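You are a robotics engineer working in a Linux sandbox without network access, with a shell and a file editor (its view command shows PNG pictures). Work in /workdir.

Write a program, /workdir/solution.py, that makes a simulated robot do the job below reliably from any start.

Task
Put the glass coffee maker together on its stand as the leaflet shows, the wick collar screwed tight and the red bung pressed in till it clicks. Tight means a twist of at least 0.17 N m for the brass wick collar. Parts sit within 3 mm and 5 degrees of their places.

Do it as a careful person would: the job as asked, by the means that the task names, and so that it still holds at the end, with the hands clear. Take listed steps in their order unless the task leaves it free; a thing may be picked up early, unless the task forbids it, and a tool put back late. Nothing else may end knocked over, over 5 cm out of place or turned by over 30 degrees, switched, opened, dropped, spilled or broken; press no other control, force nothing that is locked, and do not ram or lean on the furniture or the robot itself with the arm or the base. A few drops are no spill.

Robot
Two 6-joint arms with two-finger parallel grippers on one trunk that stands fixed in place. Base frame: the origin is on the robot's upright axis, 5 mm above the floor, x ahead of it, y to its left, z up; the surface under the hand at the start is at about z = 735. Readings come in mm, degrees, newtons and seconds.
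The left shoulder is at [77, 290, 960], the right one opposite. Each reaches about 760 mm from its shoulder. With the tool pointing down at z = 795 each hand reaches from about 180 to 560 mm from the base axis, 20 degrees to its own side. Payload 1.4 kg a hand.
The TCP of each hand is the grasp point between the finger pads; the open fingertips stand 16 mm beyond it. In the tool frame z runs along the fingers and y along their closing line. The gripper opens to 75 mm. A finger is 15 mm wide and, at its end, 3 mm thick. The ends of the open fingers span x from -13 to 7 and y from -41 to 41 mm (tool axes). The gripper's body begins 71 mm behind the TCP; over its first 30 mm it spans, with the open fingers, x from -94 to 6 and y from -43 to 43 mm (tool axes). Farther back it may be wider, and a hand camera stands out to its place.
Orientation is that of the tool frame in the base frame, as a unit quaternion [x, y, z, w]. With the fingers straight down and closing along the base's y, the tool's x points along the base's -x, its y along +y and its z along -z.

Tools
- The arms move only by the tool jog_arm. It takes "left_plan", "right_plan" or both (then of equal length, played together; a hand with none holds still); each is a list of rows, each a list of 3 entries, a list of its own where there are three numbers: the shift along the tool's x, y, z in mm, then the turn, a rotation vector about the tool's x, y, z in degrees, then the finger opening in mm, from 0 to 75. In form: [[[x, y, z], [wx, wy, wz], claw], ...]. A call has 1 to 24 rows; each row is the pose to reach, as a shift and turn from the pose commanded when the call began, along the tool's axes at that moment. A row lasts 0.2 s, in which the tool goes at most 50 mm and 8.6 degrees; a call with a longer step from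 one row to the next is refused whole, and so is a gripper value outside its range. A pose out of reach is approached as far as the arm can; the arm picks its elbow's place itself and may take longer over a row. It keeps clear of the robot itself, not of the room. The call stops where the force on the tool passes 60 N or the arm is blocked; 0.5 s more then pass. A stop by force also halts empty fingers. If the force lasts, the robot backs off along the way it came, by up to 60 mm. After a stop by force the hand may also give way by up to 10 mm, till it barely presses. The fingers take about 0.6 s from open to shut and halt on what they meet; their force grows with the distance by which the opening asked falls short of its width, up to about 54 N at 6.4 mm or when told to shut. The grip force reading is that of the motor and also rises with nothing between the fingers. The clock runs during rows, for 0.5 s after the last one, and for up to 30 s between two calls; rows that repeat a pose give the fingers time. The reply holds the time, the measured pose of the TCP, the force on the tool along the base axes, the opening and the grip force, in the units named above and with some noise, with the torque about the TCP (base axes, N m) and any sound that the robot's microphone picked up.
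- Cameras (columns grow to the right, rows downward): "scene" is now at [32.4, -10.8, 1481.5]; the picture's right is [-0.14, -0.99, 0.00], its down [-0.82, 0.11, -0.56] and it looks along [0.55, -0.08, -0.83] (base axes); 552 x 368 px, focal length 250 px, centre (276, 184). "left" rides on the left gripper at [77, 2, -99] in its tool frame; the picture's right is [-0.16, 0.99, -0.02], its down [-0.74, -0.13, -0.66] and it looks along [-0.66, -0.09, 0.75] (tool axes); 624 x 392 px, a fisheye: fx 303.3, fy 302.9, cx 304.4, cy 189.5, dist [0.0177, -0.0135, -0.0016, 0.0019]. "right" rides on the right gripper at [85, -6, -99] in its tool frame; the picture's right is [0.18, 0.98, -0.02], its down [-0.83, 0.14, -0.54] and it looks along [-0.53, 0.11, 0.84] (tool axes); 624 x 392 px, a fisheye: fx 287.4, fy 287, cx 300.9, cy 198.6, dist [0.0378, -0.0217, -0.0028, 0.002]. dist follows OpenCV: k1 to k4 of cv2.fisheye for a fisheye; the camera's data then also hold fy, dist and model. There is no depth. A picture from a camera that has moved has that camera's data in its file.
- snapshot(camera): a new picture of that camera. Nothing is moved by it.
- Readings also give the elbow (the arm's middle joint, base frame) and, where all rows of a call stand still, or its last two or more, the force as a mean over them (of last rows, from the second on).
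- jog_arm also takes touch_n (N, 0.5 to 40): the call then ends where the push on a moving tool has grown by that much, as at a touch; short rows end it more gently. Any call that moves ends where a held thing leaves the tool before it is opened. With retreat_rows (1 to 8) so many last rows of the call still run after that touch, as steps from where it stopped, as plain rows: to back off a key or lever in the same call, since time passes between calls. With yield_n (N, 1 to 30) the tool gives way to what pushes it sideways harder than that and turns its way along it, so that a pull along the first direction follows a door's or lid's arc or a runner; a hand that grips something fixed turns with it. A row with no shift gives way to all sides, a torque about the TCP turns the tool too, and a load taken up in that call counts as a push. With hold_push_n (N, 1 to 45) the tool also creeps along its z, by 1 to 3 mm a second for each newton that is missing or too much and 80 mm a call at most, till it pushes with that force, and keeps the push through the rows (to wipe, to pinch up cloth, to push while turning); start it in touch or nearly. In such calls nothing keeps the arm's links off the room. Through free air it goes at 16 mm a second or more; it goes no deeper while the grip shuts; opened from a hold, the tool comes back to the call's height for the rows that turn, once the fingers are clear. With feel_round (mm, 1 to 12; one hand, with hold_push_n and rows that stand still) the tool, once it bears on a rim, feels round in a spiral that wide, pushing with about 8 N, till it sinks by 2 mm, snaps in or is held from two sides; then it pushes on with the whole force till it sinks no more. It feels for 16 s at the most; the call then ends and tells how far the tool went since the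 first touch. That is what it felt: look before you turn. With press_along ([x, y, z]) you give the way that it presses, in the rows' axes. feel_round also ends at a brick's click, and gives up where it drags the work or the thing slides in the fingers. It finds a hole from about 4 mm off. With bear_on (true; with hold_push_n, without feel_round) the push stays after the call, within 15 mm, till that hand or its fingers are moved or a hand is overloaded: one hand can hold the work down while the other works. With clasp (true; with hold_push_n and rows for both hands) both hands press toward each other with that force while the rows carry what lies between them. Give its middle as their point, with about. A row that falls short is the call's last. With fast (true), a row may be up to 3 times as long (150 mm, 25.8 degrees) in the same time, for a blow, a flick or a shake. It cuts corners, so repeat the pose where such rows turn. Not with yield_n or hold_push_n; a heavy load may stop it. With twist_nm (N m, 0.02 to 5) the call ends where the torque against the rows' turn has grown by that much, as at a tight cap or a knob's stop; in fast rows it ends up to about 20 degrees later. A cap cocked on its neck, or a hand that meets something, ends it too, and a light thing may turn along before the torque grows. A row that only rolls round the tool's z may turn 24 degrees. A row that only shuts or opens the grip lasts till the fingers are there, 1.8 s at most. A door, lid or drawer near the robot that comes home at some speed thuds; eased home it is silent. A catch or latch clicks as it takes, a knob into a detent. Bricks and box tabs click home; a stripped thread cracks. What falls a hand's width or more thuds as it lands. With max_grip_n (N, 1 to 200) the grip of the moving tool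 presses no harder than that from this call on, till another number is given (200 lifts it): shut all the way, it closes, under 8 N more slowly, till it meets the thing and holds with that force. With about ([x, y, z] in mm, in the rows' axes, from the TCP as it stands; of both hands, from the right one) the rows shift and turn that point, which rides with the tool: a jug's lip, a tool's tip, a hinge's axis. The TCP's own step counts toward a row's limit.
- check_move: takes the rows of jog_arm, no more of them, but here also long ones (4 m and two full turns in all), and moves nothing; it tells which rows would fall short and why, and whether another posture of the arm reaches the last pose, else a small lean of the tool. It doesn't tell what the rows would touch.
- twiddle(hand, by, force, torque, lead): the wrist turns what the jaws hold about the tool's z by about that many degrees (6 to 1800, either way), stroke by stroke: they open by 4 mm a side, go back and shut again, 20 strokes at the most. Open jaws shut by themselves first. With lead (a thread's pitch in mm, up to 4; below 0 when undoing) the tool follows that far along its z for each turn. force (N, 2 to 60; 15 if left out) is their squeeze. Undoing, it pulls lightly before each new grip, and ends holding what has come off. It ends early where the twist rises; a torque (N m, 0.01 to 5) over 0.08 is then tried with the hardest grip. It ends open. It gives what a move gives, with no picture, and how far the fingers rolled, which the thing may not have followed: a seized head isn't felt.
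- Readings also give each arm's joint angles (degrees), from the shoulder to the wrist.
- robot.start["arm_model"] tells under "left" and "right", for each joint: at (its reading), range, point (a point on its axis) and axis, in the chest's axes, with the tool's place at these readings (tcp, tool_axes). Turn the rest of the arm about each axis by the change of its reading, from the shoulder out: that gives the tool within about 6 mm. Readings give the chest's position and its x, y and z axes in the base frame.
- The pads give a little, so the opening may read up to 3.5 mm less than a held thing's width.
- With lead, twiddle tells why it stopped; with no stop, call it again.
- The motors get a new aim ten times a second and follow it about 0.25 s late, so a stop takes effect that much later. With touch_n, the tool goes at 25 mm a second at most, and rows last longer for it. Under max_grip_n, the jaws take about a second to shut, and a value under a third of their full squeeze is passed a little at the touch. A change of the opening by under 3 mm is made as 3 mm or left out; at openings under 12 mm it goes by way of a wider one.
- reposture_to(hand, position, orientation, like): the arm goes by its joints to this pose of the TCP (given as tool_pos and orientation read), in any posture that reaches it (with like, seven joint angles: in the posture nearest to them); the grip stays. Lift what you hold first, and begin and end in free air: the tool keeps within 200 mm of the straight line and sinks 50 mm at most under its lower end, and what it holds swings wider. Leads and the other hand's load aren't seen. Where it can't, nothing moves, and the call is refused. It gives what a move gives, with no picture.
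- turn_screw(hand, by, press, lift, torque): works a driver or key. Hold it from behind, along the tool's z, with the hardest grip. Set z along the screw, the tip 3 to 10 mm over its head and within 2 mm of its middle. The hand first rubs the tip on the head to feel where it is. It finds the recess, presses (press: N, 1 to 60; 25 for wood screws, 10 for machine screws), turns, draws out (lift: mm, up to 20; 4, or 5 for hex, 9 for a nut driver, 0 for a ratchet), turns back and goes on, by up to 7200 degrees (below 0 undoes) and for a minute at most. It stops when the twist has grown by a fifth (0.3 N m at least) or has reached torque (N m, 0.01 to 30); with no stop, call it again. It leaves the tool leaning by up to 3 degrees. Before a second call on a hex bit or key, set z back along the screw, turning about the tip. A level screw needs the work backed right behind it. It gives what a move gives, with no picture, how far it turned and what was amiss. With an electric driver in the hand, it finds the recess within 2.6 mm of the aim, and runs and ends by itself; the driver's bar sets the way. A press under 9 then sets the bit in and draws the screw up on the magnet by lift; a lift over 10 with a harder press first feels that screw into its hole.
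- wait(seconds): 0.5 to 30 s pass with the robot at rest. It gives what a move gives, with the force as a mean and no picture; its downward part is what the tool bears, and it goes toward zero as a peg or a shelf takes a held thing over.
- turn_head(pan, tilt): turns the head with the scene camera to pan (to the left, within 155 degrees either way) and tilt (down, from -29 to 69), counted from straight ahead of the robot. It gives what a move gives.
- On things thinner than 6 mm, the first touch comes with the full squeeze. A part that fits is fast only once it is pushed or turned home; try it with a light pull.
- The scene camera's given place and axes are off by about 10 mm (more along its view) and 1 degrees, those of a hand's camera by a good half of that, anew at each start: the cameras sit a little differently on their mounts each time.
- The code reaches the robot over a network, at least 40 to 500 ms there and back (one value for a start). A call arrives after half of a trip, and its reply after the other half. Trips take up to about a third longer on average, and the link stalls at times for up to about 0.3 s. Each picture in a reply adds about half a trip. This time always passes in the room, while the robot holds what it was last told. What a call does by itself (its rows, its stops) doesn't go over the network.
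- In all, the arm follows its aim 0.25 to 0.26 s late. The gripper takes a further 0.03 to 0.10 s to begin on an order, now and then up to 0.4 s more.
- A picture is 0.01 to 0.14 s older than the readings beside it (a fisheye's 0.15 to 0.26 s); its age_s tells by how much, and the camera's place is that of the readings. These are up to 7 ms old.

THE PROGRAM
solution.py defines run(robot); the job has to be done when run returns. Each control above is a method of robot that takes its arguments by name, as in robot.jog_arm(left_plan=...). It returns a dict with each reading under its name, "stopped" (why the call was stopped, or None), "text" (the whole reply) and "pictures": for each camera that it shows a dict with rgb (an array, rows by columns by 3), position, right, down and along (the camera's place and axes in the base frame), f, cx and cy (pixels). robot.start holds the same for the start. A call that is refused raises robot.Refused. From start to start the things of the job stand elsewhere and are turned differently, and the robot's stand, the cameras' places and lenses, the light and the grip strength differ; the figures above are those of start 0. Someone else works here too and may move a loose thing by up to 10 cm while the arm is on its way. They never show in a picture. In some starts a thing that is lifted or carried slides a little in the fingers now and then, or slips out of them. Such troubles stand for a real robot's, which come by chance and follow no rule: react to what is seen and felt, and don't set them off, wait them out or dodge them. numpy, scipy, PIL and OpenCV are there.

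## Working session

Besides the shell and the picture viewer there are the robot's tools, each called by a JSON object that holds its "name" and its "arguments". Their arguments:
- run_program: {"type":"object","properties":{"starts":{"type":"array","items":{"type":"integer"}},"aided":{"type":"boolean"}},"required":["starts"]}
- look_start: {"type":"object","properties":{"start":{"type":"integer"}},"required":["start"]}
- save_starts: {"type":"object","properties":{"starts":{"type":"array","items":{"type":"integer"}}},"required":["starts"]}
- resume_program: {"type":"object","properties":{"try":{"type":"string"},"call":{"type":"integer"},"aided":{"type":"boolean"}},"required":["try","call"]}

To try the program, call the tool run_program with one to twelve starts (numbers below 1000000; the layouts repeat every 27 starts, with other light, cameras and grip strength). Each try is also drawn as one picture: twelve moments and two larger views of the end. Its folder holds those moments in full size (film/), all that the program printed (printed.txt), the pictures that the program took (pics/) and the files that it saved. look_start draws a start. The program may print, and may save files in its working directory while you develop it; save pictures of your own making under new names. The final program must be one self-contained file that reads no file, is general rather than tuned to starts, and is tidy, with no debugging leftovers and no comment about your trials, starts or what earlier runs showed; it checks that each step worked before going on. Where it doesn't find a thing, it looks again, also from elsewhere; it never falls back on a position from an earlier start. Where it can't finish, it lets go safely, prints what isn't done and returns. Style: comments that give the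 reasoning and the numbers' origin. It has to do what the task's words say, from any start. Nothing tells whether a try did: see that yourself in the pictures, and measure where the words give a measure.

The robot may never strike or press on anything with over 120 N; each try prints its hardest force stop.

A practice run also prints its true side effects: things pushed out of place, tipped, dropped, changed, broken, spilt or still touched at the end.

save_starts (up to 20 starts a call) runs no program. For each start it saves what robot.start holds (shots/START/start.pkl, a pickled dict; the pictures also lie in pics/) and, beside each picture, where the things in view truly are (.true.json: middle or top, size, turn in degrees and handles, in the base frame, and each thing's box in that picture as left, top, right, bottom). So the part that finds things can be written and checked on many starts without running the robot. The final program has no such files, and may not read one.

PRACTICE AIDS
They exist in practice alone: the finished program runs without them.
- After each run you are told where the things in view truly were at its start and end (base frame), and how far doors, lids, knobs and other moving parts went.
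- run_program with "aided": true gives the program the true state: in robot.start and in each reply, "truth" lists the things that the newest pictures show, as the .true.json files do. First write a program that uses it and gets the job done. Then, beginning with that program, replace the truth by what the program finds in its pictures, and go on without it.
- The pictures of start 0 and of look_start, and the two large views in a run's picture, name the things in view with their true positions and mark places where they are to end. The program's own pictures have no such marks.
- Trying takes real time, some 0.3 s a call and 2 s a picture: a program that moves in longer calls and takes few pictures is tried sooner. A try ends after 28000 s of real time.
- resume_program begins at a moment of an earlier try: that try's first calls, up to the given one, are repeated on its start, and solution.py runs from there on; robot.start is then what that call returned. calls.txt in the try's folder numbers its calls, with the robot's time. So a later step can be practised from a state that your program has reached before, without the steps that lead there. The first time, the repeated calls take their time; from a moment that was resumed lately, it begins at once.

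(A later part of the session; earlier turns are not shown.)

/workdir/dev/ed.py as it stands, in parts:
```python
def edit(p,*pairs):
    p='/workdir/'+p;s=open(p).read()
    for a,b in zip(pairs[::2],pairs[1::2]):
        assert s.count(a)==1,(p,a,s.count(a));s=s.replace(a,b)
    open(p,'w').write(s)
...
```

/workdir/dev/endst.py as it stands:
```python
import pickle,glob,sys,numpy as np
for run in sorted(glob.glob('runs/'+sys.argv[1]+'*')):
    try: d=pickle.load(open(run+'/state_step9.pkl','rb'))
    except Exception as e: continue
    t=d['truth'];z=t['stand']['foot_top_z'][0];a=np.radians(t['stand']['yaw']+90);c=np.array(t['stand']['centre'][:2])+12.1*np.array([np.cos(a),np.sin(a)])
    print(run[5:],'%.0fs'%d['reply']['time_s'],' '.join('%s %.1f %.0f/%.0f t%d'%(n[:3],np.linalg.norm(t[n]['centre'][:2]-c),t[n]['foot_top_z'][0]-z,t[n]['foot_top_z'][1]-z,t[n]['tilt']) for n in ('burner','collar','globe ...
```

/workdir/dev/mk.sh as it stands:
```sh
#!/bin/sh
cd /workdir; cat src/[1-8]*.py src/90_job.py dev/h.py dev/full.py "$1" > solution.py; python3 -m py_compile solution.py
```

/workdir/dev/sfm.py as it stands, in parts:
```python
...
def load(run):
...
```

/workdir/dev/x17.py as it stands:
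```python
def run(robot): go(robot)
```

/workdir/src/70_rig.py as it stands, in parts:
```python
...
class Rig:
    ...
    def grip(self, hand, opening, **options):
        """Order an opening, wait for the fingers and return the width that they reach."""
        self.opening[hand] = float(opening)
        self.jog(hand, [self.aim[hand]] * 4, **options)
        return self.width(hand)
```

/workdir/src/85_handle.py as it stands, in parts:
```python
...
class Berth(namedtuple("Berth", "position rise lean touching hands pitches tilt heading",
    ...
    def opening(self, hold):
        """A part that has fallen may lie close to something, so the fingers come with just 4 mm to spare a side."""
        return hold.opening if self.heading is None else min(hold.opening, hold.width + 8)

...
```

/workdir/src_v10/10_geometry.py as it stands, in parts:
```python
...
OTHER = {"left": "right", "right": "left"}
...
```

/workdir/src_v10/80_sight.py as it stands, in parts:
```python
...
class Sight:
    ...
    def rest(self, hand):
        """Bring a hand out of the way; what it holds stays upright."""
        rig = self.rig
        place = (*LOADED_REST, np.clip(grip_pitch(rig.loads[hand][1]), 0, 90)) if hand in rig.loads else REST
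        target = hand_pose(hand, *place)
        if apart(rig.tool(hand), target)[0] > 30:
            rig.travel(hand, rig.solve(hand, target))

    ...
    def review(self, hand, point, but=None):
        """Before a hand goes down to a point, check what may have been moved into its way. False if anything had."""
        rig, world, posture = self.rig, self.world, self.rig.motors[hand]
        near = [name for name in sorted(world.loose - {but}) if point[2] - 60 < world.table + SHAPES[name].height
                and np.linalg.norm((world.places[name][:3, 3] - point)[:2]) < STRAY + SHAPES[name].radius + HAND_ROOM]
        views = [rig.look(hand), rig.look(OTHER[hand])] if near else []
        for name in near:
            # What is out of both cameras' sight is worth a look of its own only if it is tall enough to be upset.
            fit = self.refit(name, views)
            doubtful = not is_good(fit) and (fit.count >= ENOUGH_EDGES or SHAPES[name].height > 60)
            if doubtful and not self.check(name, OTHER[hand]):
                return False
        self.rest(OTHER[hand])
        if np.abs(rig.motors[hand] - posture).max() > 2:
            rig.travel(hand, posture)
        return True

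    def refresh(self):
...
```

View /workdir/v/a.png

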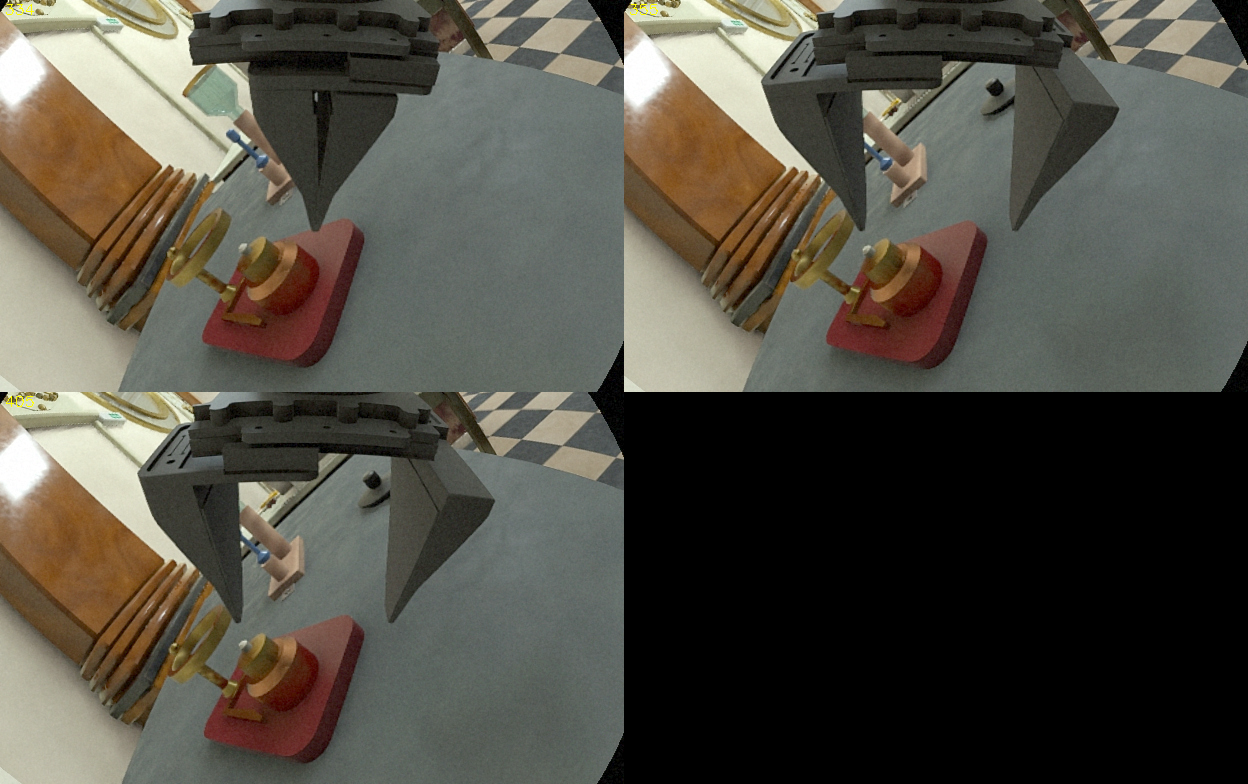

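```bash
cd /workdir && cat > /tmp/e.py <<'EOF'
exec(open('dev/ed.py').read())
edit('src/80_sight.py',
'''        rig, world, posture = self.rig, self.world, self.rig.motors[hand]
''','''        rig, world, posture, opening = self.rig, self.world, self.rig.motors[hand], self.rig.opening[hand]
''',
'''        self.rest(OTHER[hand])
        if np.abs(rig.motors[hand] - posture).max() > 2:
''','''        self.rest(OTHER[hand])
        if rig.opening[hand] != opening:    # a search may have needed this hand's camera too
            rig.grip(hand, opening)
        if np.abs(rig.motors[hand] - posture).max() > 2:
''')
EOF
python3 /tmp/e.py; cat > dev/t40.py <<'EOF'
import pickle,glob,sys,re,numpy as np
np.set_printoptions(precision=1,suppress=True)
A=[]
for run in sorted(sum([glob.glob(f'runs/{p}_*') for p in sys.argv[1:]],[])):
    try: d=pickle.load(open(run+'/state_step9.pkl','rb'))
    except Exception as e: continue
    t=d['truth'];a=np.radians(t['stand']['yaw']+90);c=np.array(t['stand']['centre'][:2])+12.1*np.array([np.cos(a),np.sin(a)])
    txt=open(run+'/dbg.txt').read();row=[]
    for n,tn,host in (('lamp','burner',None),('globe','globe',None),('funnel','funnel','bung'),('lid','lid','funnel')):
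        m=re.findall(r'fit %s +\[[^\]]*\] d \[([^\]]*)\] rot \[([^\]]*)\][^\n]*\n   home True'%n,txt)[-1]
        row.append([np.array(m[0].split(),float)[:2],np.array(t[tn]['centre'][:2])-(t[host]['centre'][:2] if host else c)])
    A.append(row);print(run[5:],*[f'{a}{b} |' for a,b in row])
A=np.array(A)
for i in range(4): print(i,'meas mean',A[:,i,0].mean(0).round(2),'sd',A[:,i,0].std(0).round(2),'true mean',A[:,i,1].mean(0).round(2),A[:,i,1].std(0).round(2),'diff sd',(A[:,i,0]-A[:,i,1]).std(0).round(2))
EOF
python3 dev/t40.py 045 046 048 049
```

```text
045_start14 [1.3 0.7][0.4 0.7] | [-0.4  0.5][-0.6 -0.3] | [-0.  -0.3][0. 0.] | [ 0.3 -0.3][-1.  0.] |
045_start41 [1.1 0.6][-0.6  0.7] | [-0.7  0. ][0.4 0.7] | [-0.3 -0.1][-1.  0.] | [ 0.6 -0.1][0. 1.] |
045_start42 [2.1 0.4][-0.   0.7] | [0.7 1. ][-0.  -0.3] | [-1.7 -1.3][ 0. -1.] | [0.4 0.7][-1.  0.] |
045_start44 [2.  0.7][0.9 0.3] | [-0.7 -0. ][-1.1  0.3] | [0.6 0.4][ 0. -1.] | [-1.9  0.1][-2.  0.] |
045_start45 [1.4 1.3][-0.   0.2] | [-0.3  0.3][-0.   0.2] | [ 1.2 -0.1][ 1. -1.] | [-1.1  0. ][-1.  0.] |
045_start68 [1.2 0.7][0.4 0.7] | [ 2.3 -0.6][0.4 0.7] | [ 0.1 -1.2][0. 0.] | [ 0.5 -1. ][ 0. -1.] |
046_start43 [1.6 0.9][0.9 1.1] | [-0.1 -1. ][-0.1 -0.9] | [ 1.  -0.5][0. 0.] | [-0.3 -0.4][-1. -1.] |
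046_start46 [1.7 0.4][-0.1  1. ] | [1.7 1.2][-0.1  0. ] | [0.9 0.4][1. 0.] | [-1.5 -1.2][ 1. -1.] |
046_start48 [ 2.3 -0.5][-1.8 -0.5] | [2.1 0.2][-0.8  0.5] | [-1.3 -0.7][1. 0.] | [ 1.  -0.1][0. 0.] |
046_start49 [ 1.8 -0.8][-0.5 -1.3] | [0.6 0.8][ 0.5 -0.3] | [ 0.6 -0.6][1. 0.] | [0.1 0.1][1. 0.] |
046_start50 [1.6 0.1][-0.1  0.6] | [0.4 1.5][-0.1  0.6] | [-0.9  0.8][-1.  0.] | [ 0.4 -0.8][0. 0.] |
046_start68 [1.  0.7][0.4 0.7] | [0.9 0.3][0.4 0.7] | [ 0.4 -0.7][1. 0.] | [ 1.8 -0.4][0. 0.] |
046_start95 [1.6 0.6][0.4 0.7] | [-2.6 -0.2][0.4 0.7] | [ 0.4 -0.4][1. 0.] | [-0.9  0.1][-1. -1.] |
048_start43 [1.2 1.7][-0.1  2.1] | [-0.7  1.2][-1.1  0.1] | [ 1.2 -0.8][0. 0.] | [ 0.3 -0.2][ 0. -1.] |
048_start44 [0.9 2.1][-0.1  1.3] | [0.2 0.1][-1.1 -0.7] | [-0.6 -0.8][0. 0.] | [-0.7  0.3][1. 1.] |
048_start45 [1.6 1.3][-1.   0.2] | [ 0.7 -0.2][ 1.  -0.8] | [-0.6 -1.2][0. 0.] | [-0.4  1.2][1. 1.] |
048_start46 [1.3 0.4][-0.1  0. ] | [-0.6  0.2][-0.1  0. ] | [0.8 0.4][1. 0.] | [-2.1  0.4][0. 1.] |
048_start49 [ 1.8 -0.7][-0.5 -1.3] | [ 1.2 -0.1][-0.5 -1.3] | [1.8 0.9][1. 0.] | [1.7 1.8][0. 0.] |
049_start33 [1.6 0.2][0.9 0.6] | [0.6 1.7][ 0.9 -1.4] | [-0.  -0.6][0. 0.] | [-0.5  0.6][1. 0.] |
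049_start37 [ 1.5 -0.6][-0.4 -1.1] | [-0.1  2.1][-0.4 -0.1] | [0.2 0.7][0. 0.] | [0.6 0.6][1. 1.] |
049_start38 [-0.2  0.4][-1.9 -0.1] | [-0.3  1. ][ 0.1 -0.1] | [-1.5 -0.2][0. 0.] | [-2.2 -0.8][-1.  0.] |
049_start40 [ 2.2 -0.3][-0.  -1.5] | [ 2.2 -0.8][ 1.  -0.5] | [0.4 0.7][0. 0.] | [ 1.2 -1. ][ 0. -1.] |
049_start41 [1.3 0.7][0.4 0.7] | [-0.5  0.3][ 0.4 -0.3] | [-0.3 -0.3][0. 0.] | [0.3 0.7][1. 0.] |
049_start42 [2.1 0.5][-0.   0.7] | [0.  1.8][-0.  -0.3] | [-1.5 -0.9][0. 0.] | [ 0.9 -1.2][ 1. -1.] |
049_start47 [1.  1.3][-0.   1.2] | [-0.6  0.3][1.  0.2] | [0.4 0. ][ 0. -1.] | [ 0.9 -1.7][ 0. -1.] |
049_start50 [1.8 0.1][-0.1  0.6] | [0.5 1.1][-0.1  0.6] | [-1.2 -0.2][0. 0.] | [-0.6  0.3][ 1. -1.] |
0 meas mean [1.5 0.5] sd [0.5 0.7] true mean [-0.1  0.3] [0.7 0.8] diff sd [0.8 0.5]
1 meas mean [0.2 0.5] sd [1.1 0.8] true mean [-0.  -0.1] [0.6 0.6] diff sd [1.2 1. ]
2 meas mean [ 0.  -0.2] sd [0.9 0.6] true mean [ 0.2 -0.1] [0.6 0.4] diff sd [0.8 0.7]
3 meas mean [-0.1 -0.1] sd [1.1 0.8] true mean [ 0.  -0.1] [0.8 0.7] diff sd [1.2 0.7]
```

```bash
cd /workdir && sh dev/mk.sh dev/x17.py
```

```text
(no output)
```

{"name": "run_program", "arguments": {"starts": [81,82,83,84,85,86,87,88,89,90], "aided": true}}

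```text
start 81: the program ran to its end; ended at 1240 s after 690 calls; force stops 0; side effects: none; picture: runs/050_start81/film.png
truly, at the start (base frame, mm): coffee maker stand middle [521.0, -139.0, 780.0], turned -68.0 degrees; copper spirit burner middle [402.0, -326.0, 754.0], turned -110.0 degrees; glass globe middle [481.0, 211.0, 798.0], turned -94.0 degrees; glass funnel middle [585.0, -363.0, 846.0], turned -88.0 degrees; blue filter rod middle [582.0, -273.0, 801.0], turned -88.0 degrees; black funnel lid middle [390.0, 116.0, 753.0], turned -119.0 degrees; brass wick collar middle [497.0, 34.0, 746.0], turned -81.0 degrees; red rubber bung middle [396.0, 20.0, 749.0], turned -116.0 degrees
truly, at the end (base frame, mm): coffee maker stand middle [521.0, -139.0, 780.0], turned -68.0 degrees; copper spirit burner middle [533.0, -135.0, 768.0], turned 54.0 degrees; glass globe middle [533.0, -135.0, 874.0], turned -122.0 degrees; glass funnel middle [532.0, -136.0, 944.0], turned -59.0 degrees; blue filter rod middle [532.0, -136.0, 984.0], turned -72.0 degrees; black funnel lid middle [532.0, -135.0, 1051.0], turned -151.0 degrees; brass wick collar middle [533.0, -135.0, 790.0], turned 175.0 degrees; red rubber bung middle [533.0, -135.0, 935.0], turned -145.0 degrees
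The wick collar holds a twist of 0.39 N m.
The bung has clicked.

start 82: the program ran to its end; ended at 1057 s after 634 calls; force stops 0; side effects: none; picture: runs/050_start82/film.png
truly, at the start (base frame, mm): coffee maker stand middle [501.0, -148.0, 783.0], turned -115.0 degrees; copper spirit burner middle [388.0, 40.0, 757.0], turned -111.0 degrees; glass globe middle [562.0, 204.0, 800.0], turned -55.0 degrees; glass funnel middle [561.0, -427.0, 849.0], turned -97.0 degrees; blue filter rod middle [571.0, -337.0, 804.0], turned -97.0 degrees; black funnel lid middle [360.0, -328.0, 755.0], turned -87.0 degrees; brass wick collar middle [464.0, 143.0, 749.0], turned -80.0 degrees; red rubber bung middle [602.0, -64.0, 751.0], turned -120.0 degrees
truly, at the end (base frame, mm): coffee maker stand middle [501.0, -148.0, 783.0], turned -115.0 degrees; copper spirit burner middle [512.0, -154.0, 771.0], turned 80.0 degrees; glass globe middle [512.0, -153.0, 876.0], turned -90.0 degrees; glass funnel middle [511.0, -152.0, 947.0], turned -63.0 degrees; blue filter rod middle [511.0, -152.0, 987.0], turned -66.0 degrees; black funnel lid middle [511.0, -152.0, 1054.0], turned -17.0 degrees; brass wick collar middle [512.0, -154.0, 793.0], turned 108.0 degrees; red rubber bung middle [512.0, -153.0, 938.0], turned -131.0 degrees
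The wick collar holds a twist of 0.45 N m.
The bung has clicked.

start 83: the program ran to its end; ended at 1198 s after 586 calls; force stops 0; side effects: none; picture: runs/050_start83/film.png
truly, at the start (base frame, mm): coffee maker stand middle [530.0, -102.0, 778.0], turned -57.0 degrees; copper spirit burner middle [343.0, 43.0, 752.0], turned -69.0 degrees; glass globe middle [620.0, 128.0, 795.0], turned -130.0 degrees; glass funnel middle [497.0, -387.0, 844.0], turned -97.0 degrees; blue filter rod middle [508.0, -298.0, 799.0], turned -97.0 degrees; black funnel lid middle [401.0, -305.0, 750.0], turned -112.0 degrees; brass wick collar middle [402.0, 63.0, 744.0], turned -136.0 degrees; red rubber bung middle [438.0, 100.0, 746.0], turned -95.0 degrees
truly, at the end (base frame, mm): coffee maker stand middle [530.0, -102.0, 778.0], turned -57.0 degrees; copper spirit burner middle [541.0, -94.0, 766.0], turned -132.0 degrees; glass globe middle [540.0, -96.0, 871.0], turned -153.0 degrees; glass funnel middle [539.0, -96.0, 942.0], turned -56.0 degrees; blue filter rod middle [539.0, -96.0, 982.0], turned -81.0 degrees; black funnel lid middle [540.0, -96.0, 1048.0], turned -73.0 degrees; brass wick collar middle [541.0, -94.0, 788.0], turned 78.0 degrees; red rubber bung middle [540.0, -96.0, 932.0], turned -121.0 degrees
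The wick collar holds a twist of 0.41 N m.
The bung has clicked.

start 84: the program ran to its end; ended at 1188 s after 684 calls; force stops 0; side effects: none; picture: runs/050_start84/film.png
truly, at the start (base frame, mm): coffee maker stand middle [489.0, 18.0, 785.0], turned -107.0 degrees; copper spirit burner middle [321.0, 94.0, 759.0], turned -100.0 degrees; glass globe middle [563.0, 266.0, 802.0], turned -130.0 degrees; glass funnel middle [552.0, -293.0, 851.0], turned -85.0 degrees; blue filter rod middle [545.0, -203.0, 806.0], turned -85.0 degrees; black funnel lid middle [328.0, -240.0, 757.0], turned -125.0 degrees; brass wick collar middle [506.0, 160.0, 751.0], turned -77.0 degrees; red rubber bung middle [426.0, 219.0, 753.0], turned -104.0 degrees
truly, at the end (base frame, mm): coffee maker stand middle [489.0, 18.0, 785.0], turned -107.0 degrees; copper spirit burner middle [501.0, 13.0, 773.0], turned -165.0 degrees; glass globe middle [501.0, 13.0, 878.0], turned -158.0 degrees; glass funnel middle [501.0, 13.0, 949.0], turned -48.0 degrees; blue filter rod middle [501.0, 13.0, 989.0], turned -60.0 degrees; black funnel lid middle [502.0, 14.0, 1055.0], turned -94.0 degrees; brass wick collar middle [501.0, 13.0, 795.0], turned -139.0 degrees; red rubber bung middle [501.0, 13.0, 939.0], turned -123.0 degrees
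The wick collar holds a twist of 0.36 N m.
The bung has clicked.

start 85: the program ran to its end; ended at 1166 s after 663 calls; force stops 0; side effects: none; picture: runs/050_start85/film.png
truly, at the start (base frame, mm): coffee maker stand middle [480.0, -8.0, 780.0], turned -58.0 degrees; copper spirit burner middle [454.0, 107.0, 754.0], turned -67.0 degrees; glass globe middle [517.0, 309.0, 798.0], turned -75.0 degrees; glass funnel middle [562.0, -292.0, 846.0], turned -88.0 degrees; blue filter rod middle [560.0, -202.0, 801.0], turned -88.0 degrees; black funnel lid middle [452.0, -258.0, 753.0], turned -101.0 degrees; brass wick collar middle [358.0, 131.0, 746.0], turned -67.0 degrees; red rubber bung middle [529.0, 179.0, 749.0], turned -65.0 degrees
truly, at the end (base frame, mm): coffee maker stand middle [480.0, -8.0, 780.0], turned -58.0 degrees; copper spirit burner middle [491.0, 0.0, 768.0], turned -163.0 degrees; glass globe middle [491.0, -2.0, 874.0], turned -111.0 degrees; glass funnel middle [491.0, -1.0, 944.0], turned -55.0 degrees; blue filter rod middle [491.0, -2.0, 984.0], turned -57.0 degrees; black funnel lid middle [492.0, -2.0, 1051.0], turned -73.0 degrees; brass wick collar middle [491.0, 0.0, 790.0], turned -174.0 degrees; red rubber bung middle [491.0, -2.0, 935.0], turned -84.0 degrees
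The wick collar holds a twist of 0.41 N m.
The bung has clicked.

start 86: the program ran to its end; ended at 1174 s after 669 calls; force stops 0; side effects: none; picture: runs/050_start86/film.png
truly, at the start (base frame, mm): coffee maker stand middle [481.0, -97.0, 777.0], turned -100.0 degrees; copper spirit burner middle [474.0, 51.0, 751.0], turned -88.0 degrees; glass globe middle [563.0, 192.0, 795.0], turned -85.0 degrees; glass funnel middle [538.0, -348.0, 843.0], turned -92.0 degrees; blue filter rod middle [541.0, -258.0, 798.0], turned -92.0 degrees; black funnel lid middle [352.0, -208.0, 750.0], turned -114.0 degrees; brass wick collar middle [395.0, 153.0, 743.0], turned -114.0 degrees; red rubber bung middle [463.0, 165.0, 746.0], turned -101.0 degrees; leaflet middle [735.0, 159.0, 865.0], turned -89.0 degrees
truly, at the end (base frame, mm): coffee maker stand middle [481.0, -97.0, 777.0], turned -100.0 degrees; copper spirit burner middle [493.0, -98.0, 765.0], turned 169.0 degrees; glass globe middle [493.0, -98.0, 871.0], turned -116.0 degrees; glass funnel middle [492.0, -98.0, 941.0], turned -66.0 degrees; blue filter rod middle [492.0, -98.0, 981.0], turned -66.0 degrees; black funnel lid middle [493.0, -98.0, 1048.0], turned -136.0 degrees; brass wick collar middle [493.0, -98.0, 787.0], turned 106.0 degrees; red rubber bung middle [493.0, -98.0, 932.0], turned -125.0 degrees
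The wick collar holds a twist of 0.38 N m.
The bung has clicked.

start 87: the program ran to its end; ended at 1058 s after 584 calls; force stops 0; side effects: none; picture: runs/050_start87/film.png
truly, at the start (base frame, mm): coffee maker stand middle [513.0, 2.0, 782.0], turned -93.0 degrees; copper spirit burner middle [404.0, 106.0, 756.0], turned -99.0 degrees; glass globe middle [461.0, 268.0, 799.0], turned -86.0 degrees; glass funnel middle [565.0, -293.0, 848.0], turned -88.0 degrees; blue filter rod middle [561.0, -203.0, 803.0], turned -88.0 degrees; black funnel lid middle [381.0, -173.0, 754.0], turned -54.0 degrees; brass wick collar middle [311.0, 214.0, 748.0], turned -80.0 degrees; red rubber bung middle [502.0, 153.0, 750.0], turned -93.0 degrees; leaflet middle [728.0, 216.0, 870.0], turned -83.0 degrees
truly, at the end (base frame, mm): coffee maker stand middle [513.0, 2.0, 782.0], turned -93.0 degrees; copper spirit burner middle [526.0, 2.0, 770.0], turned 175.0 degrees; glass globe middle [525.0, 1.0, 875.0], turned -116.0 degrees; glass funnel middle [524.0, 1.0, 946.0], turned -64.0 degrees; blue filter rod middle [524.0, 1.0, 985.0], turned -64.0 degrees; black funnel lid middle [524.0, 1.0, 1052.0], turned -30.0 degrees; brass wick collar middle [526.0, 2.0, 792.0], turned -176.0 degrees; red rubber bung middle [525.0, 1.0, 936.0], turned -108.0 degrees
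The wick collar holds a twist of 0.45 N m.
The bung has clicked.

start 88: the program ran to its end; ended at 1064 s after 581 calls; force stops 0; side effects: none; picture: runs/050_start88/film.png
truly, at the start (base frame, mm): coffee maker stand middle [498.0, -82.0, 792.0], turned -59.0 degrees; copper spirit burner middle [416.0, 115.0, 766.0], turned -83.0 degrees; glass globe middle [513.0, 250.0, 810.0], turned -100.0 degrees; glass funnel middle [538.0, -354.0, 858.0], turned -93.0 degrees; blue filter rod middle [543.0, -264.0, 813.0], turned -93.0 degrees; black funnel lid middle [423.0, -255.0, 765.0], turned -85.0 degrees; brass wick collar middle [517.0, 70.0, 758.0], turned -120.0 degrees; red rubber bung middle [362.0, 202.0, 761.0], turned -90.0 degrees
truly, at the end (base frame, mm): coffee maker stand middle [498.0, -82.0, 792.0], turned -59.0 degrees; copper spirit burner middle [507.0, -77.0, 780.0], turned 152.0 degrees; glass globe middle [509.0, -75.0, 886.0], turned -134.0 degrees; glass funnel middle [509.0, -76.0, 957.0], turned -60.0 degrees; blue filter rod middle [509.0, -76.0, 996.0], turned -69.0 degrees; black funnel lid middle [509.0, -75.0, 1063.0], turned -65.0 degrees; brass wick collar middle [507.0, -77.0, 803.0], turned 24.0 degrees; red rubber bung middle [509.0, -75.0, 947.0], turned -123.0 degrees
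The wick collar holds a twist of 0.55 N m.
The bung has clicked.

start 89: the program ran to its end; ended at 1175 s after 679 calls; force stops 0; side effects: none; picture: runs/050_start89/film.png
truly, at the start (base frame, mm): coffee maker stand middle [488.0, -115.0, 780.0], turned -54.0 degrees; copper spirit burner middle [431.0, 90.0, 754.0], turned -92.0 degrees; glass globe middle [597.0, 179.0, 798.0], turned -124.0 degrees; glass funnel middle [489.0, -369.0, 846.0], turned -95.0 degrees; blue filter rod middle [498.0, -279.0, 801.0], turned -95.0 degrees; black funnel lid middle [377.0, -334.0, 753.0], turned -106.0 degrees; brass wick collar middle [502.0, 147.0, 746.0], turned -144.0 degrees; red rubber bung middle [378.0, 186.0, 749.0], turned -92.0 degrees
truly, at the end (base frame, mm): coffee maker stand middle [488.0, -115.0, 780.0], turned -54.0 degrees; copper spirit burner middle [497.0, -108.0, 768.0], turned 172.0 degrees; glass globe middle [497.0, -108.0, 874.0], turned -154.0 degrees; glass funnel middle [497.0, -109.0, 945.0], turned -57.0 degrees; blue filter rod middle [497.0, -109.0, 984.0], turned -87.0 degrees; black funnel lid middle [497.0, -109.0, 1051.0], turned -103.0 degrees; brass wick collar middle [497.0, -108.0, 791.0], turned -160.0 degrees; red rubber bung middle [497.0, -108.0, 935.0], turned -124.0 degrees
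The wick collar holds a twist of 0.36 N m.
Sliding the burner under the ring: the lamp slipped out of the right hand
Sliding the burner under the ring: something was moved
The bung has clicked.

start 90: the program ran to its end; ended at 1183 s after 652 calls; force stops 0; side effects: none; picture: runs/050_start90/film.png
truly, at the start (base frame, mm): coffee maker stand middle [491.0, 20.0, 783.0], turned -105.0 degrees; copper spirit burner middle [344.0, 127.0, 757.0], turned -74.0 degrees; glass globe middle [453.0, 251.0, 800.0], turned -52.0 degrees; glass funnel middle [564.0, -293.0, 849.0], turned -86.0 degrees; blue filter rod middle [558.0, -203.0, 804.0], turned -86.0 degrees; black funnel lid middle [457.0, -199.0, 755.0], turned -103.0 degrees; brass wick collar middle [525.0, 160.0, 749.0], turned -111.0 degrees; red rubber bung middle [276.0, 246.0, 751.0], turned -104.0 degrees
truly, at the end (base frame, mm): coffee maker stand middle [491.0, 20.0, 783.0], turned -105.0 degrees; copper spirit burner middle [503.0, 16.0, 771.0], turned -134.0 degrees; glass globe middle [503.0, 17.0, 876.0], turned -78.0 degrees; glass funnel middle [503.0, 17.0, 947.0], turned -49.0 degrees; blue filter rod middle [503.0, 17.0, 986.0], turned -74.0 degrees; black funnel lid middle [504.0, 17.0, 1053.0], turned -83.0 degrees; brass wick collar middle [503.0, 16.0, 793.0], turned 129.0 degrees; red rubber bung middle [503.0, 17.0, 937.0], turned -156.0 degrees
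The wick collar holds a twist of 0.36 N m.
The bung has clicked.
```

```bash
cd /workdir && python3 dev/endst.py 050; grep -n "TROUBLE" -B6 -A3 runs/050_start89/dbg.txt | cut -c1-200; grep -n ">\(search\|recover\|check\|refresh\)" runs/050_start89/dbg.txt | head -20; grep -c LAG runs/050*/dbg.txt; grep -h "   ! " runs/050*/dbg.txt runs/049*/dbg.txt | cut -c1-170 | sed 's/! [0-9]* //' | sort | uniq -c | sort -rn | head -20
```

```text
050_start81 1236s bur 0.9 14/52 t0 col 0.9 44/66 t0 glo 0.9 76/201 t0 bun 0.9 186/213 t0 fun 1.5 113/305 t0 rod 1.5 200/298 t1 lid 0.6 298/333 t0
050_start82 1053s bur 0.9 14/52 t0 col 0.9 44/66 t0 glo 0.1 76/201 t0 bun 0.1 186/213 t0 fun 1.5 113/305 t0 rod 1.5 199/298 t2 lid 1.5 298/333 t0
050_start83 1193s bur 1.6 14/52 t0 col 1.6 44/66 t0 glo 0.6 76/201 t0 bun 0.6 186/213 t0 fun 1.3 113/305 t0 rod 1.3 199/298 t2 lid 0.6 298/333 t0
050_start84 1184s bur 1.5 14/52 t0 col 1.5 44/66 t0 glo 1.5 76/201 t0 bun 1.5 186/213 t0 fun 1.5 113/305 t0 rod 1.5 199/298 t1 lid 1.5 298/333 t0
050_start85 1161s bur 1.8 14/52 t0 col 1.8 44/66 t0 glo 0.8 76/201 t0 bun 0.8 186/213 t0 fun 0.9 113/305 t0 rod 0.8 200/298 t2 lid 1.8 298/333 t0
050_start86 1170s bur 1.1 14/52 t0 col 1.1 44/66 t0 glo 1.1 76/201 t0 bun 1.1 186/213 t0 fun 1.4 113/305 t0 rod 1.4 200/298 t0 lid 1.1 298/333 t0
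050_start87 1053s bur 1.1 14/52 t0 col 1.1 44/66 t0 glo 0.4 76/201 t0 bun 0.4 186/213 t0 fun 1.1 113/305 t0 rod 1.1 199/298 t0 lid 1.1 298/333 t0
050_start88 1060s bur 1.8 14/52 t0 col 1.8 45/67 t0 glo 1.0 76/201 t0 bun 1.0 187/214 t0 fun 0.7 114/306 t0 rod 0.7 200/298 t0 lid 1.0 299/334 t0
050_start89 1171s bur 0.8 14/52 t0 col 0.8 45/67 t0 glo 0.8 76/201 t0 bun 0.8 187/214 t0 fun 1.4 114/306 t0 rod 1.4 200/298 t0 lid 1.4 299/334 t0
050_start90 1178s bur 0.9 14/52 t0 col 0.9 44/66 t0 glo 0.3 76/201 t0 bun 0.3 186/213 t0 fun 0.3 113/305 t0 rod 0.3 199/298 t1 lid 1.3 298/333 t0
198-     fit lamp     [281] d [ 0.1 -0.4  0.2] rot [-0.  0.  0.] share 0.75 n 296
199-   closed True 28.8 | true [361.0, -42.0] foot 735.0 tilt 0 rel 29.0 | true [361.0, -42.0] foot 766.0 tilt 0
200-     lift F 0.0 [-1.6 -1.3 -3.4] z 779 ang 0.9
201-     lift F 0.7 [-1.1 -1.  -1.8] z 781 ang 0.4
202-     lift F 1.0 [-1.  -0.7 -1.8] z 799 ang 0.6
203-   ! 287 {'stopped': 'stopped in row 3 (right hand): the held thing left the tool; the commanded pose is now the measured one'}
204:TROUBLE 287 Dropped('the lamp slipped out of the right hand') feel_loads < jog < follow < lift < pick < fetch < place_lamp < slide_lamp
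205-      truth stand  [488.0, -115.0, 780.0] yaw -54.0 tilt 0 [735.0, 825.0]
206-      truth burner  [363.0, -43.0, 757.0] yaw -166.0 tilt 5 [735.0, 779.0]
207-      truth globe  [597.0, 179.0, 798.0] yaw -124.0 tilt 0 [735.0, 860.0]
--
273-347 614s >watch right 4 (5, 15, 25) (200, 260) ('stand', 'bung', 'funnel', 'globe', 'lid', 'rod', 'tube', 'socket', 'lamp')
274-     fit lid      [355, 361, 358] d [-0.7  0.3 -0.7] rot [ 0. -0.  0.] share 0.81 n 488
275-     fit lid      [355, 358, 361] d [-1.5  2.   0.3] rot [-0.  0.  0.] share 0.32 n 198
276-     fit lid      [352, 361, 358, 355] d [ 0.1  0.1 -0. ] rot [ 0. -0.  0.] share 0.12 n 100
277-     fit lid      [352, 361, 358, 355] d [ 1.4 -0.4  0.4] rot [-0. -0.  0.] share 0.16 n 197
278-     fit lid      [352, 361, 358, 355] d [ 2.8 -0.9  0.9] rot [0. 0. 0.] share 0.12 n 177
279:TROUBLE 361 Trouble('something was moved') slide_lamp
280-      truth stand  [488.0, -115.0, 780.0] yaw -54.0 tilt 0 [735.0, 825.0]
281-      truth burner  [454.0, -140.0, 768.0] yaw 176.0 tilt 0 [749.0, 787.0]
282-      truth globe  [597.0, 179.0, 798.0] yaw -124.0 tilt 0 [735.0, 860.0]
215:287 505s >recover the lamp slipped out of the right hand
216:288 510s >check lamp
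220:295 525s >refresh
267:341 598s >check lid left
272:345 608s >search lid
290:361 639s >recover something was moved
291:361 639s >refresh
runs/050_start81/dbg.txt:0
runs/050_start82/dbg.txt:0
runs/050_start83/dbg.txt:0
runs/050_start84/dbg.txt:0
runs/050_start85/dbg.txt:0
runs/050_start86/dbg.txt:2
runs/050_start87/dbg.txt:0
runs/050_start88/dbg.txt:0
runs/050_start89/dbg.txt:0
runs/050_start90/dbg.txt:0
     15    {'heard': 'snap'}
      2    {'stopped': 'stopped in row 4 (left hand): the arm was blocked (hand on something outside); the commanded pose is now the measured one', 'heard': 'snap'}
      1    {'stopped': 'stopped in row 4 (right hand): the arm was blocked (hand on something outside); the commanded pose is now the measured one', 'heard': 'snap'}
      1    {'stopped': 'stopped in row 3 (right hand): the held thing left the tool; the commanded pose is now the measured one'}
      1    {'right hand out of reach, approached as far as the arm can': "row 4 (row 4: the arm would meet the robot's body; short by 3.0 mm and 0.0 degrees)"}
      1    {'right hand out of reach, approached as far as the arm can': "row 19 (row 19: the arm would meet the robot's body; short by 14.0 mm and 2.0 degrees)"}
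      1    {'right hand out of reach, approached as far as the arm can': "row 18 (row 18: the arm would meet the robot's body; short by 9.0 mm and 1.0 degrees)"}
```

```bash
cd /workdir && grep -n "LAG" -B5 -A3 runs/050_start86/dbg.txt | cut -c1-200; grep -h "truth lid" runs/050_start89/dbg.txt
```

```text
53-     fit collar   [99, 101] d [-0.8  0.1  0.5] rot [ 0. -0. -0.] share 0.91 n 138
54-     fit collar   [99, 101] d [-0.8  0.1  0.5] rot [ 0. -0. -0.] share 0.90 n 138
55-     fit globe    [99, 101] d [-0.   0.4  0.8] rot [-0.  0. -0.] share 0.55 n 205
56-     fit globe    [99, 101] d [-0.2  0.4  0.8] rot [-0.  0. -0.] share 0.55 n 205
57-101 167s >set_down left [380.  240.  728.8] -10.664777763094854
58:   LAG left [-10.2   1.8  -5.3] False ['left']
59-103 172s >release left
60-     fit burner   [108] d [-0.3 -0.2 -0.1] rot [-0. -0. -0.] share 0.65 n 267
61-     fit burner   [108] d [-0.3 -0.2 -0.1] rot [-0. -0. -0.] share 0.65 n 267
--
218-     lift F 1.5 [-3.   1.6 -3.8] z 770 ang 1.1
219-     lift F 2.3 [-3.   1.7 -3.1] z 771 ang 0.8
220-     lift F 2.9 [-0.   0.1 -0.5] z 774 ang 0.3
221-     lift F 3.0 [-0.3 -0.8  0.4] z 795 ang 0.2
222-     lift F 2.9 [ 0.  -1.3  0. ] z 804 ang 0.2
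223:   LAG left [-12.8   8.3 -15.1] False ['left']
224-311 552s >measure_grip left
225-     fit lamp     [313] d [-0.2  0.  -0.6] rot [ 0.1  0.5 -0.1] share 0.67 n 329
226-     fit lamp     [313] d [-0.   0.  -0.8] rot [ 0.2  0.6 -0.2] share 0.71 n 333
      truth lid  [377.0, -334.0, 753.0] yaw -106.0 tilt 0 [735.0, 770.0]
      truth lid  [377.0, -334.0, 753.0] yaw -106.0 tilt 0 [735.0, 770.0]
      truth lid  [394.0, -252.0, 753.0] yaw -104.0 tilt 0 [735.0, 770.0]
```

{"name": "run_program", "arguments": {"starts": [91,92,93,94,96,100,101,102,103,104], "aided": true}}

```text
start 91: the program ran to its end; ended at 1375 s after 718 calls; force stops 0; side effects: none; picture: runs/051_start91/film.png
truly, at the start (base frame, mm): coffee maker stand middle [485.0, -12.0, 775.0], turned -109.0 degrees; copper spirit burner middle [380.0, 303.0, 749.0], turned -62.0 degrees; glass globe middle [514.0, 297.0, 793.0], turned -120.0 degrees; glass funnel middle [575.0, -279.0, 841.0], turned -87.0 degrees; blue filter rod middle [570.0, -189.0, 796.0], turned -87.0 degrees; black funnel lid middle [375.0, 183.0, 748.0], turned -62.0 degrees; brass wick collar middle [553.0, 224.0, 741.0], turned -57.0 degrees; red rubber bung middle [439.0, -236.0, 744.0], turned -59.0 degrees
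truly, at the end (base frame, mm): coffee maker stand middle [493.0, 74.0, 775.0], turned -108.0 degrees; copper spirit burner middle [504.0, 72.0, 763.0], turned 118.0 degrees; glass globe middle [504.0, 70.0, 869.0], turned -147.0 degrees; glass funnel middle [504.0, 70.0, 939.0], turned -50.0 degrees; blue filter rod middle [504.0, 70.0, 979.0], turned -54.0 degrees; black funnel lid middle [505.0, 70.0, 1046.0], turned -54.0 degrees; brass wick collar middle [504.0, 72.0, 785.0], turned -139.0 degrees; red rubber bung middle [504.0, 70.0, 930.0], turned -32.0 degrees
The wick collar holds a twist of 0.53 N m.
The bung has clicked.

start 92: the program ran to its end; ended at 1269 s after 752 calls; force stops 0; side effects: none; picture: runs/051_start92/film.png
truly, at the start (base frame, mm): coffee maker stand middle [492.0, 55.0, 781.0], turned -80.0 degrees; copper spirit burner middle [429.0, 154.0, 755.0], turned -60.0 degrees; glass globe middle [527.0, 275.0, 799.0], turned -101.0 degrees; glass funnel middle [575.0, -273.0, 847.0], turned -84.0 degrees; blue filter rod middle [566.0, -184.0, 802.0], turned -84.0 degrees; black funnel lid middle [365.0, -148.0, 754.0], turned -121.0 degrees; brass wick collar middle [530.0, 176.0, 747.0], turned -108.0 degrees; red rubber bung middle [328.0, 192.0, 750.0], turned -67.0 degrees
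truly, at the end (base frame, mm): coffee maker stand middle [492.0, 55.0, 781.0], turned -80.0 degrees; copper spirit burner middle [504.0, 57.0, 769.0], turned -142.0 degrees; glass globe middle [504.0, 56.0, 875.0], turned -125.0 degrees; glass funnel middle [504.0, 55.0, 945.0], turned -48.0 degrees; blue filter rod middle [504.0, 56.0, 985.0], turned -48.0 degrees; black funnel lid middle [505.0, 55.0, 1052.0], turned -93.0 degrees; brass wick collar middle [504.0, 57.0, 791.0], turned 142.0 degrees; red rubber bung middle [504.0, 56.0, 936.0], turned -90.0 degrees
The wick collar holds a twist of 0.54 N m.
The bung has clicked.

start 93: the program ran to its end; ended at 1222 s after 683 calls; force stops 0; side effects: none; picture: runs/051_start93/film.png
truly, at the start (base frame, mm): coffee maker stand middle [503.0, -31.0, 781.0], turned -106.0 degrees; copper spirit burner middle [437.0, 88.0, 755.0], turned -93.0 degrees; glass globe middle [459.0, 324.0, 798.0], turned -81.0 degrees; glass funnel middle [558.0, -294.0, 847.0], turned -88.0 degrees; blue filter rod middle [554.0, -205.0, 802.0], turned -88.0 degrees; black funnel lid middle [439.0, -254.0, 753.0], turned -134.0 degrees; brass wick collar middle [515.0, 125.0, 747.0], turned -82.0 degrees; red rubber bung middle [302.0, 139.0, 749.0], turned -50.0 degrees
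truly, at the end (base frame, mm): coffee maker stand middle [503.0, -31.0, 781.0], turned -106.0 degrees; copper spirit burner middle [515.0, -35.0, 769.0], turned -165.0 degrees; glass globe middle [514.0, -35.0, 874.0], turned -121.0 degrees; glass funnel middle [514.0, -35.0, 945.0], turned -51.0 degrees; blue filter rod middle [514.0, -36.0, 984.0], turned -81.0 degrees; black funnel lid middle [514.0, -35.0, 1051.0], turned -110.0 degrees; brass wick collar middle [515.0, -35.0, 791.0], turned -103.0 degrees; red rubber bung middle [514.0, -35.0, 935.0], turned -77.0 degrees
The wick collar holds a twist of 0.47 N m.
The bung has clicked.

start 94: the program ran to its end; ended at 1387 s after 700 calls; force stops 0; side effects: none; picture: runs/051_start94/film.png
truly, at the start (base frame, mm): coffee maker stand middle [466.0, 102.0, 783.0], turned -97.0 degrees; copper spirit burner middle [316.0, 161.0, 757.0], turned -72.0 degrees; glass globe middle [488.0, 371.0, 800.0], turned -108.0 degrees; glass funnel middle [558.0, -239.0, 849.0], turned -83.0 degrees; blue filter rod middle [547.0, -150.0, 804.0], turned -83.0 degrees; black funnel lid middle [449.0, -227.0, 755.0], turned -101.0 degrees; brass wick collar middle [359.0, 314.0, 749.0], turned -41.0 degrees; red rubber bung middle [501.0, 243.0, 751.0], turned -55.0 degrees
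truly, at the end (base frame, mm): coffee maker stand middle [466.0, 102.0, 783.0], turned -97.0 degrees; copper spirit burner middle [478.0, 99.0, 771.0], turned -155.0 degrees; glass globe middle [478.0, 101.0, 876.0], turned -147.0 degrees; glass funnel middle [479.0, 100.0, 947.0], turned 39.0 degrees; blue filter rod middle [479.0, 100.0, 987.0], turned -51.0 degrees; black funnel lid middle [479.0, 101.0, 1054.0], turned -74.0 degrees; brass wick collar middle [478.0, 99.0, 793.0], turned -125.0 degrees; red rubber bung middle [478.0, 101.0, 938.0], turned 7.0 degrees
The wick collar holds a twist of 0.44 N m.
The bung has clicked.

start 96: the program ran to its end; ended at 1280 s after 603 calls; force stops 0; side effects: none; picture: runs/051_start96/film.png
truly, at the start (base frame, mm): coffee maker stand middle [487.0, -69.0, 788.0], turned -84.0 degrees; copper spirit burner middle [340.0, 78.0, 762.0], turned -86.0 degrees; glass globe middle [564.0, 266.0, 805.0], turned -110.0 degrees; glass funnel middle [554.0, -337.0, 854.0], turned -90.0 degrees; blue filter rod middle [554.0, -248.0, 809.0], turned -90.0 degrees; black funnel lid middle [389.0, -276.0, 760.0], turned -88.0 degrees; brass wick collar middle [491.0, 77.0, 754.0], turned -110.0 degrees; red rubber bung middle [440.0, 164.0, 756.0], turned -121.0 degrees
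truly, at the end (base frame, mm): coffee maker stand middle [487.0, -69.0, 788.0], turned -84.0 degrees; copper spirit burner middle [499.0, -67.0, 776.0], turned 152.0 degrees; glass globe middle [500.0, -68.0, 881.0], turned -145.0 degrees; glass funnel middle [499.0, -67.0, 952.0], turned -56.0 degrees; blue filter rod middle [499.0, -67.0, 991.0], turned -61.0 degrees; black funnel lid middle [499.0, -67.0, 1058.0], turned -68.0 degrees; brass wick collar middle [499.0, -67.0, 798.0], turned 41.0 degrees; red rubber bung middle [500.0, -68.0, 942.0], turned -142.0 degrees
The wick collar holds a twist of 0.40 N m.
The bung has clicked.

start 100: the program ran to its end; ended at 1261 s after 686 calls; force stops 0; side effects: none; picture: runs/051_start100/film.png
truly, at the start (base frame, mm): coffee maker stand middle [526.0, -115.0, 776.0], turned -90.0 degrees; copper spirit burner middle [414.0, 59.0, 750.0], turned -89.0 degrees; glass globe middle [555.0, 271.0, 793.0], turned -107.0 degrees; glass funnel middle [542.0, -330.0, 842.0], turned -92.0 degrees; blue filter rod middle [546.0, -240.0, 797.0], turned -92.0 degrees; black funnel lid middle [352.0, -165.0, 748.0], turned -68.0 degrees; brass wick collar middle [360.0, 200.0, 742.0], turned -69.0 degrees; red rubber bung middle [550.0, 150.0, 744.0], turned -90.0 degrees
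truly, at the end (base frame, mm): coffee maker stand middle [526.0, -115.0, 776.0], turned -90.0 degrees; copper spirit burner middle [535.0, -114.0, 764.0], turned -152.0 degrees; glass globe middle [538.0, -115.0, 869.0], turned -144.0 degrees; glass funnel middle [538.0, -114.0, 940.0], turned -71.0 degrees; blue filter rod middle [538.0, -115.0, 979.0], turned -131.0 degrees; black funnel lid middle [540.0, -114.0, 1046.0], turned -100.0 degrees; brass wick collar middle [535.0, -114.0, 786.0], turned -148.0 degrees; red rubber bung middle [538.0, -115.0, 930.0], turned -116.0 degrees
The wick collar holds a twist of 0.40 N m.
The bung has clicked.

start 101: the program ran to its end; ended at 1361 s after 680 calls; force stops 0; side effects: none; picture: runs/051_start101/film.png
truly, at the start (base frame, mm): coffee maker stand middle [473.0, -106.0, 783.0], turned -56.0 degrees; copper spirit burner middle [372.0, 187.0, 757.0], turned -116.0 degrees; glass globe middle [514.0, 183.0, 801.0], turned -66.0 degrees; glass funnel middle [514.0, -373.0, 849.0], turned -95.0 degrees; blue filter rod middle [522.0, -283.0, 804.0], turned -95.0 degrees; black funnel lid middle [375.0, -263.0, 756.0], turned -94.0 degrees; brass wick collar middle [590.0, -19.0, 749.0], turned -103.0 degrees; red rubber bung middle [397.0, 104.0, 752.0], turned -106.0 degrees
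truly, at the end (base frame, mm): coffee maker stand middle [473.0, -106.0, 783.0], turned -56.0 degrees; copper spirit burner middle [483.0, -98.0, 771.0], turned 122.0 degrees; glass globe middle [483.0, -99.0, 877.0], turned -95.0 degrees; glass funnel middle [483.0, -100.0, 948.0], turned -59.0 degrees; blue filter rod middle [483.0, -100.0, 987.0], turned -89.0 degrees; black funnel lid middle [483.0, -101.0, 1054.0], turned -76.0 degrees; brass wick collar middle [483.0, -98.0, 794.0], turned 161.0 degrees; red rubber bung middle [483.0, -99.0, 938.0], turned -132.0 degrees
The wick collar holds a twist of 0.36 N m.
The bung has clicked.

start 102: the program ran to its end; ended at 1435 s after 846 calls; force stops 0; side effects: none; picture: runs/051_start102/film.png
truly, at the start (base frame, mm): coffee maker stand middle [481.0, -75.0, 789.0], turned -100.0 degrees; copper spirit burner middle [358.0, 67.0, 763.0], turned -77.0 degrees; glass globe middle [537.0, 182.0, 806.0], turned -104.0 degrees; glass funnel middle [468.0, -300.0, 855.0], turned -94.0 degrees; blue filter rod middle [475.0, -211.0, 810.0], turned -94.0 degrees; black funnel lid middle [281.0, -61.0, 761.0], turned -95.0 degrees; brass wick collar middle [468.0, 94.0, 755.0], turned -78.0 degrees; red rubber bung middle [302.0, 285.0, 757.0], turned -57.0 degrees
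truly, at the end (base frame, mm): coffee maker stand middle [481.0, -75.0, 789.0], turned -100.0 degrees; copper spirit burner middle [492.0, -77.0, 777.0], turned -158.0 degrees; glass globe middle [493.0, -77.0, 882.0], turned -124.0 degrees; glass funnel middle [493.0, -77.0, 953.0], turned -60.0 degrees; blue filter rod middle [667.0, 201.0, 754.0], turned -176.0 degrees; black funnel lid middle [281.0, -61.0, 761.0], turned -95.0 degrees; brass wick collar middle [492.0, -77.0, 799.0], turned -122.0 degrees; red rubber bung middle [493.0, -77.0, 943.0], turned -90.0 degrees
The wick collar holds a twist of 0.43 N m.
The bung has clicked.
Putting the filter rod into the funnel: the rod does not sit right
Putting the filter rod into the funnel: no hand can stand the rod up again
Putting the filter rod into the funnel: no hand can stand the rod up again
Putting the filter rod into the funnel: no hand can stand the rod up again
Putting the filter rod into the funnel: no hand can stand the rod up again

start 103: the program ran to its end; ended at 1262 s after 660 calls; force stops 0; side effects: none; picture: runs/051_start103/film.png
truly, at the start (base frame, mm): coffee maker stand middle [492.0, -29.0, 785.0], turned -108.0 degrees; copper spirit burner middle [330.0, 0.0, 759.0], turned -74.0 degrees; glass globe middle [526.0, 290.0, 803.0], turned -110.0 degrees; glass funnel middle [548.0, -317.0, 851.0], turned -91.0 degrees; blue filter rod middle [550.0, -227.0, 806.0], turned -91.0 degrees; black funnel lid middle [412.0, -204.0, 758.0], turned -93.0 degrees; brass wick collar middle [560.0, 118.0, 751.0], turned -99.0 degrees; red rubber bung middle [326.0, 163.0, 754.0], turned -102.0 degrees
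truly, at the end (base frame, mm): coffee maker stand middle [492.0, -29.0, 785.0], turned -108.0 degrees; copper spirit burner middle [504.0, -34.0, 773.0], turned -137.0 degrees; glass globe middle [503.0, -33.0, 879.0], turned -146.0 degrees; glass funnel middle [504.0, -33.0, 949.0], turned -58.0 degrees; blue filter rod middle [503.0, -33.0, 989.0], turned -58.0 degrees; black funnel lid middle [504.0, -33.0, 1056.0], turned -77.0 degrees; brass wick collar middle [504.0, -34.0, 795.0], turned 171.0 degrees; red rubber bung middle [503.0, -33.0, 940.0], turned -132.0 degrees
The wick collar holds a twist of 0.40 N m.
The bung has clicked.

start 104: the program ran to its end; ended at 1137 s after 629 calls; force stops 0; side effects: none; picture: runs/051_start104/film.png
truly, at the start (base frame, mm): coffee maker stand middle [479.0, -61.0, 788.0], turned -93.0 degrees; copper spirit burner middle [372.0, 77.0, 762.0], turned -98.0 degrees; glass globe middle [557.0, 194.0, 805.0], turned -68.0 degrees; glass funnel middle [520.0, -370.0, 854.0], turned -96.0 degrees; blue filter rod middle [530.0, -281.0, 809.0], turned -96.0 degrees; black funnel lid middle [362.0, -244.0, 760.0], turned -81.0 degrees; brass wick collar middle [348.0, 195.0, 754.0], turned -122.0 degrees; red rubber bung middle [536.0, 108.0, 756.0], turned -121.0 degrees
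truly, at the end (base frame, mm): coffee maker stand middle [479.0, -61.0, 788.0], turned -93.0 degrees; copper spirit burner middle [491.0, -61.0, 776.0], turned 145.0 degrees; glass globe middle [491.0, -62.0, 881.0], turned -96.0 degrees; glass funnel middle [491.0, -62.0, 952.0], turned -58.0 degrees; blue filter rod middle [491.0, -63.0, 992.0], turned -62.0 degrees; black funnel lid middle [491.0, -62.0, 1058.0], turned -60.0 degrees; brass wick collar middle [491.0, -61.0, 798.0], turned 115.0 degrees; red rubber bung middle [491.0, -62.0, 942.0], turned -139.0 degrees
The wick collar holds a twist of 0.35 N m.
The bung has clicked.
```

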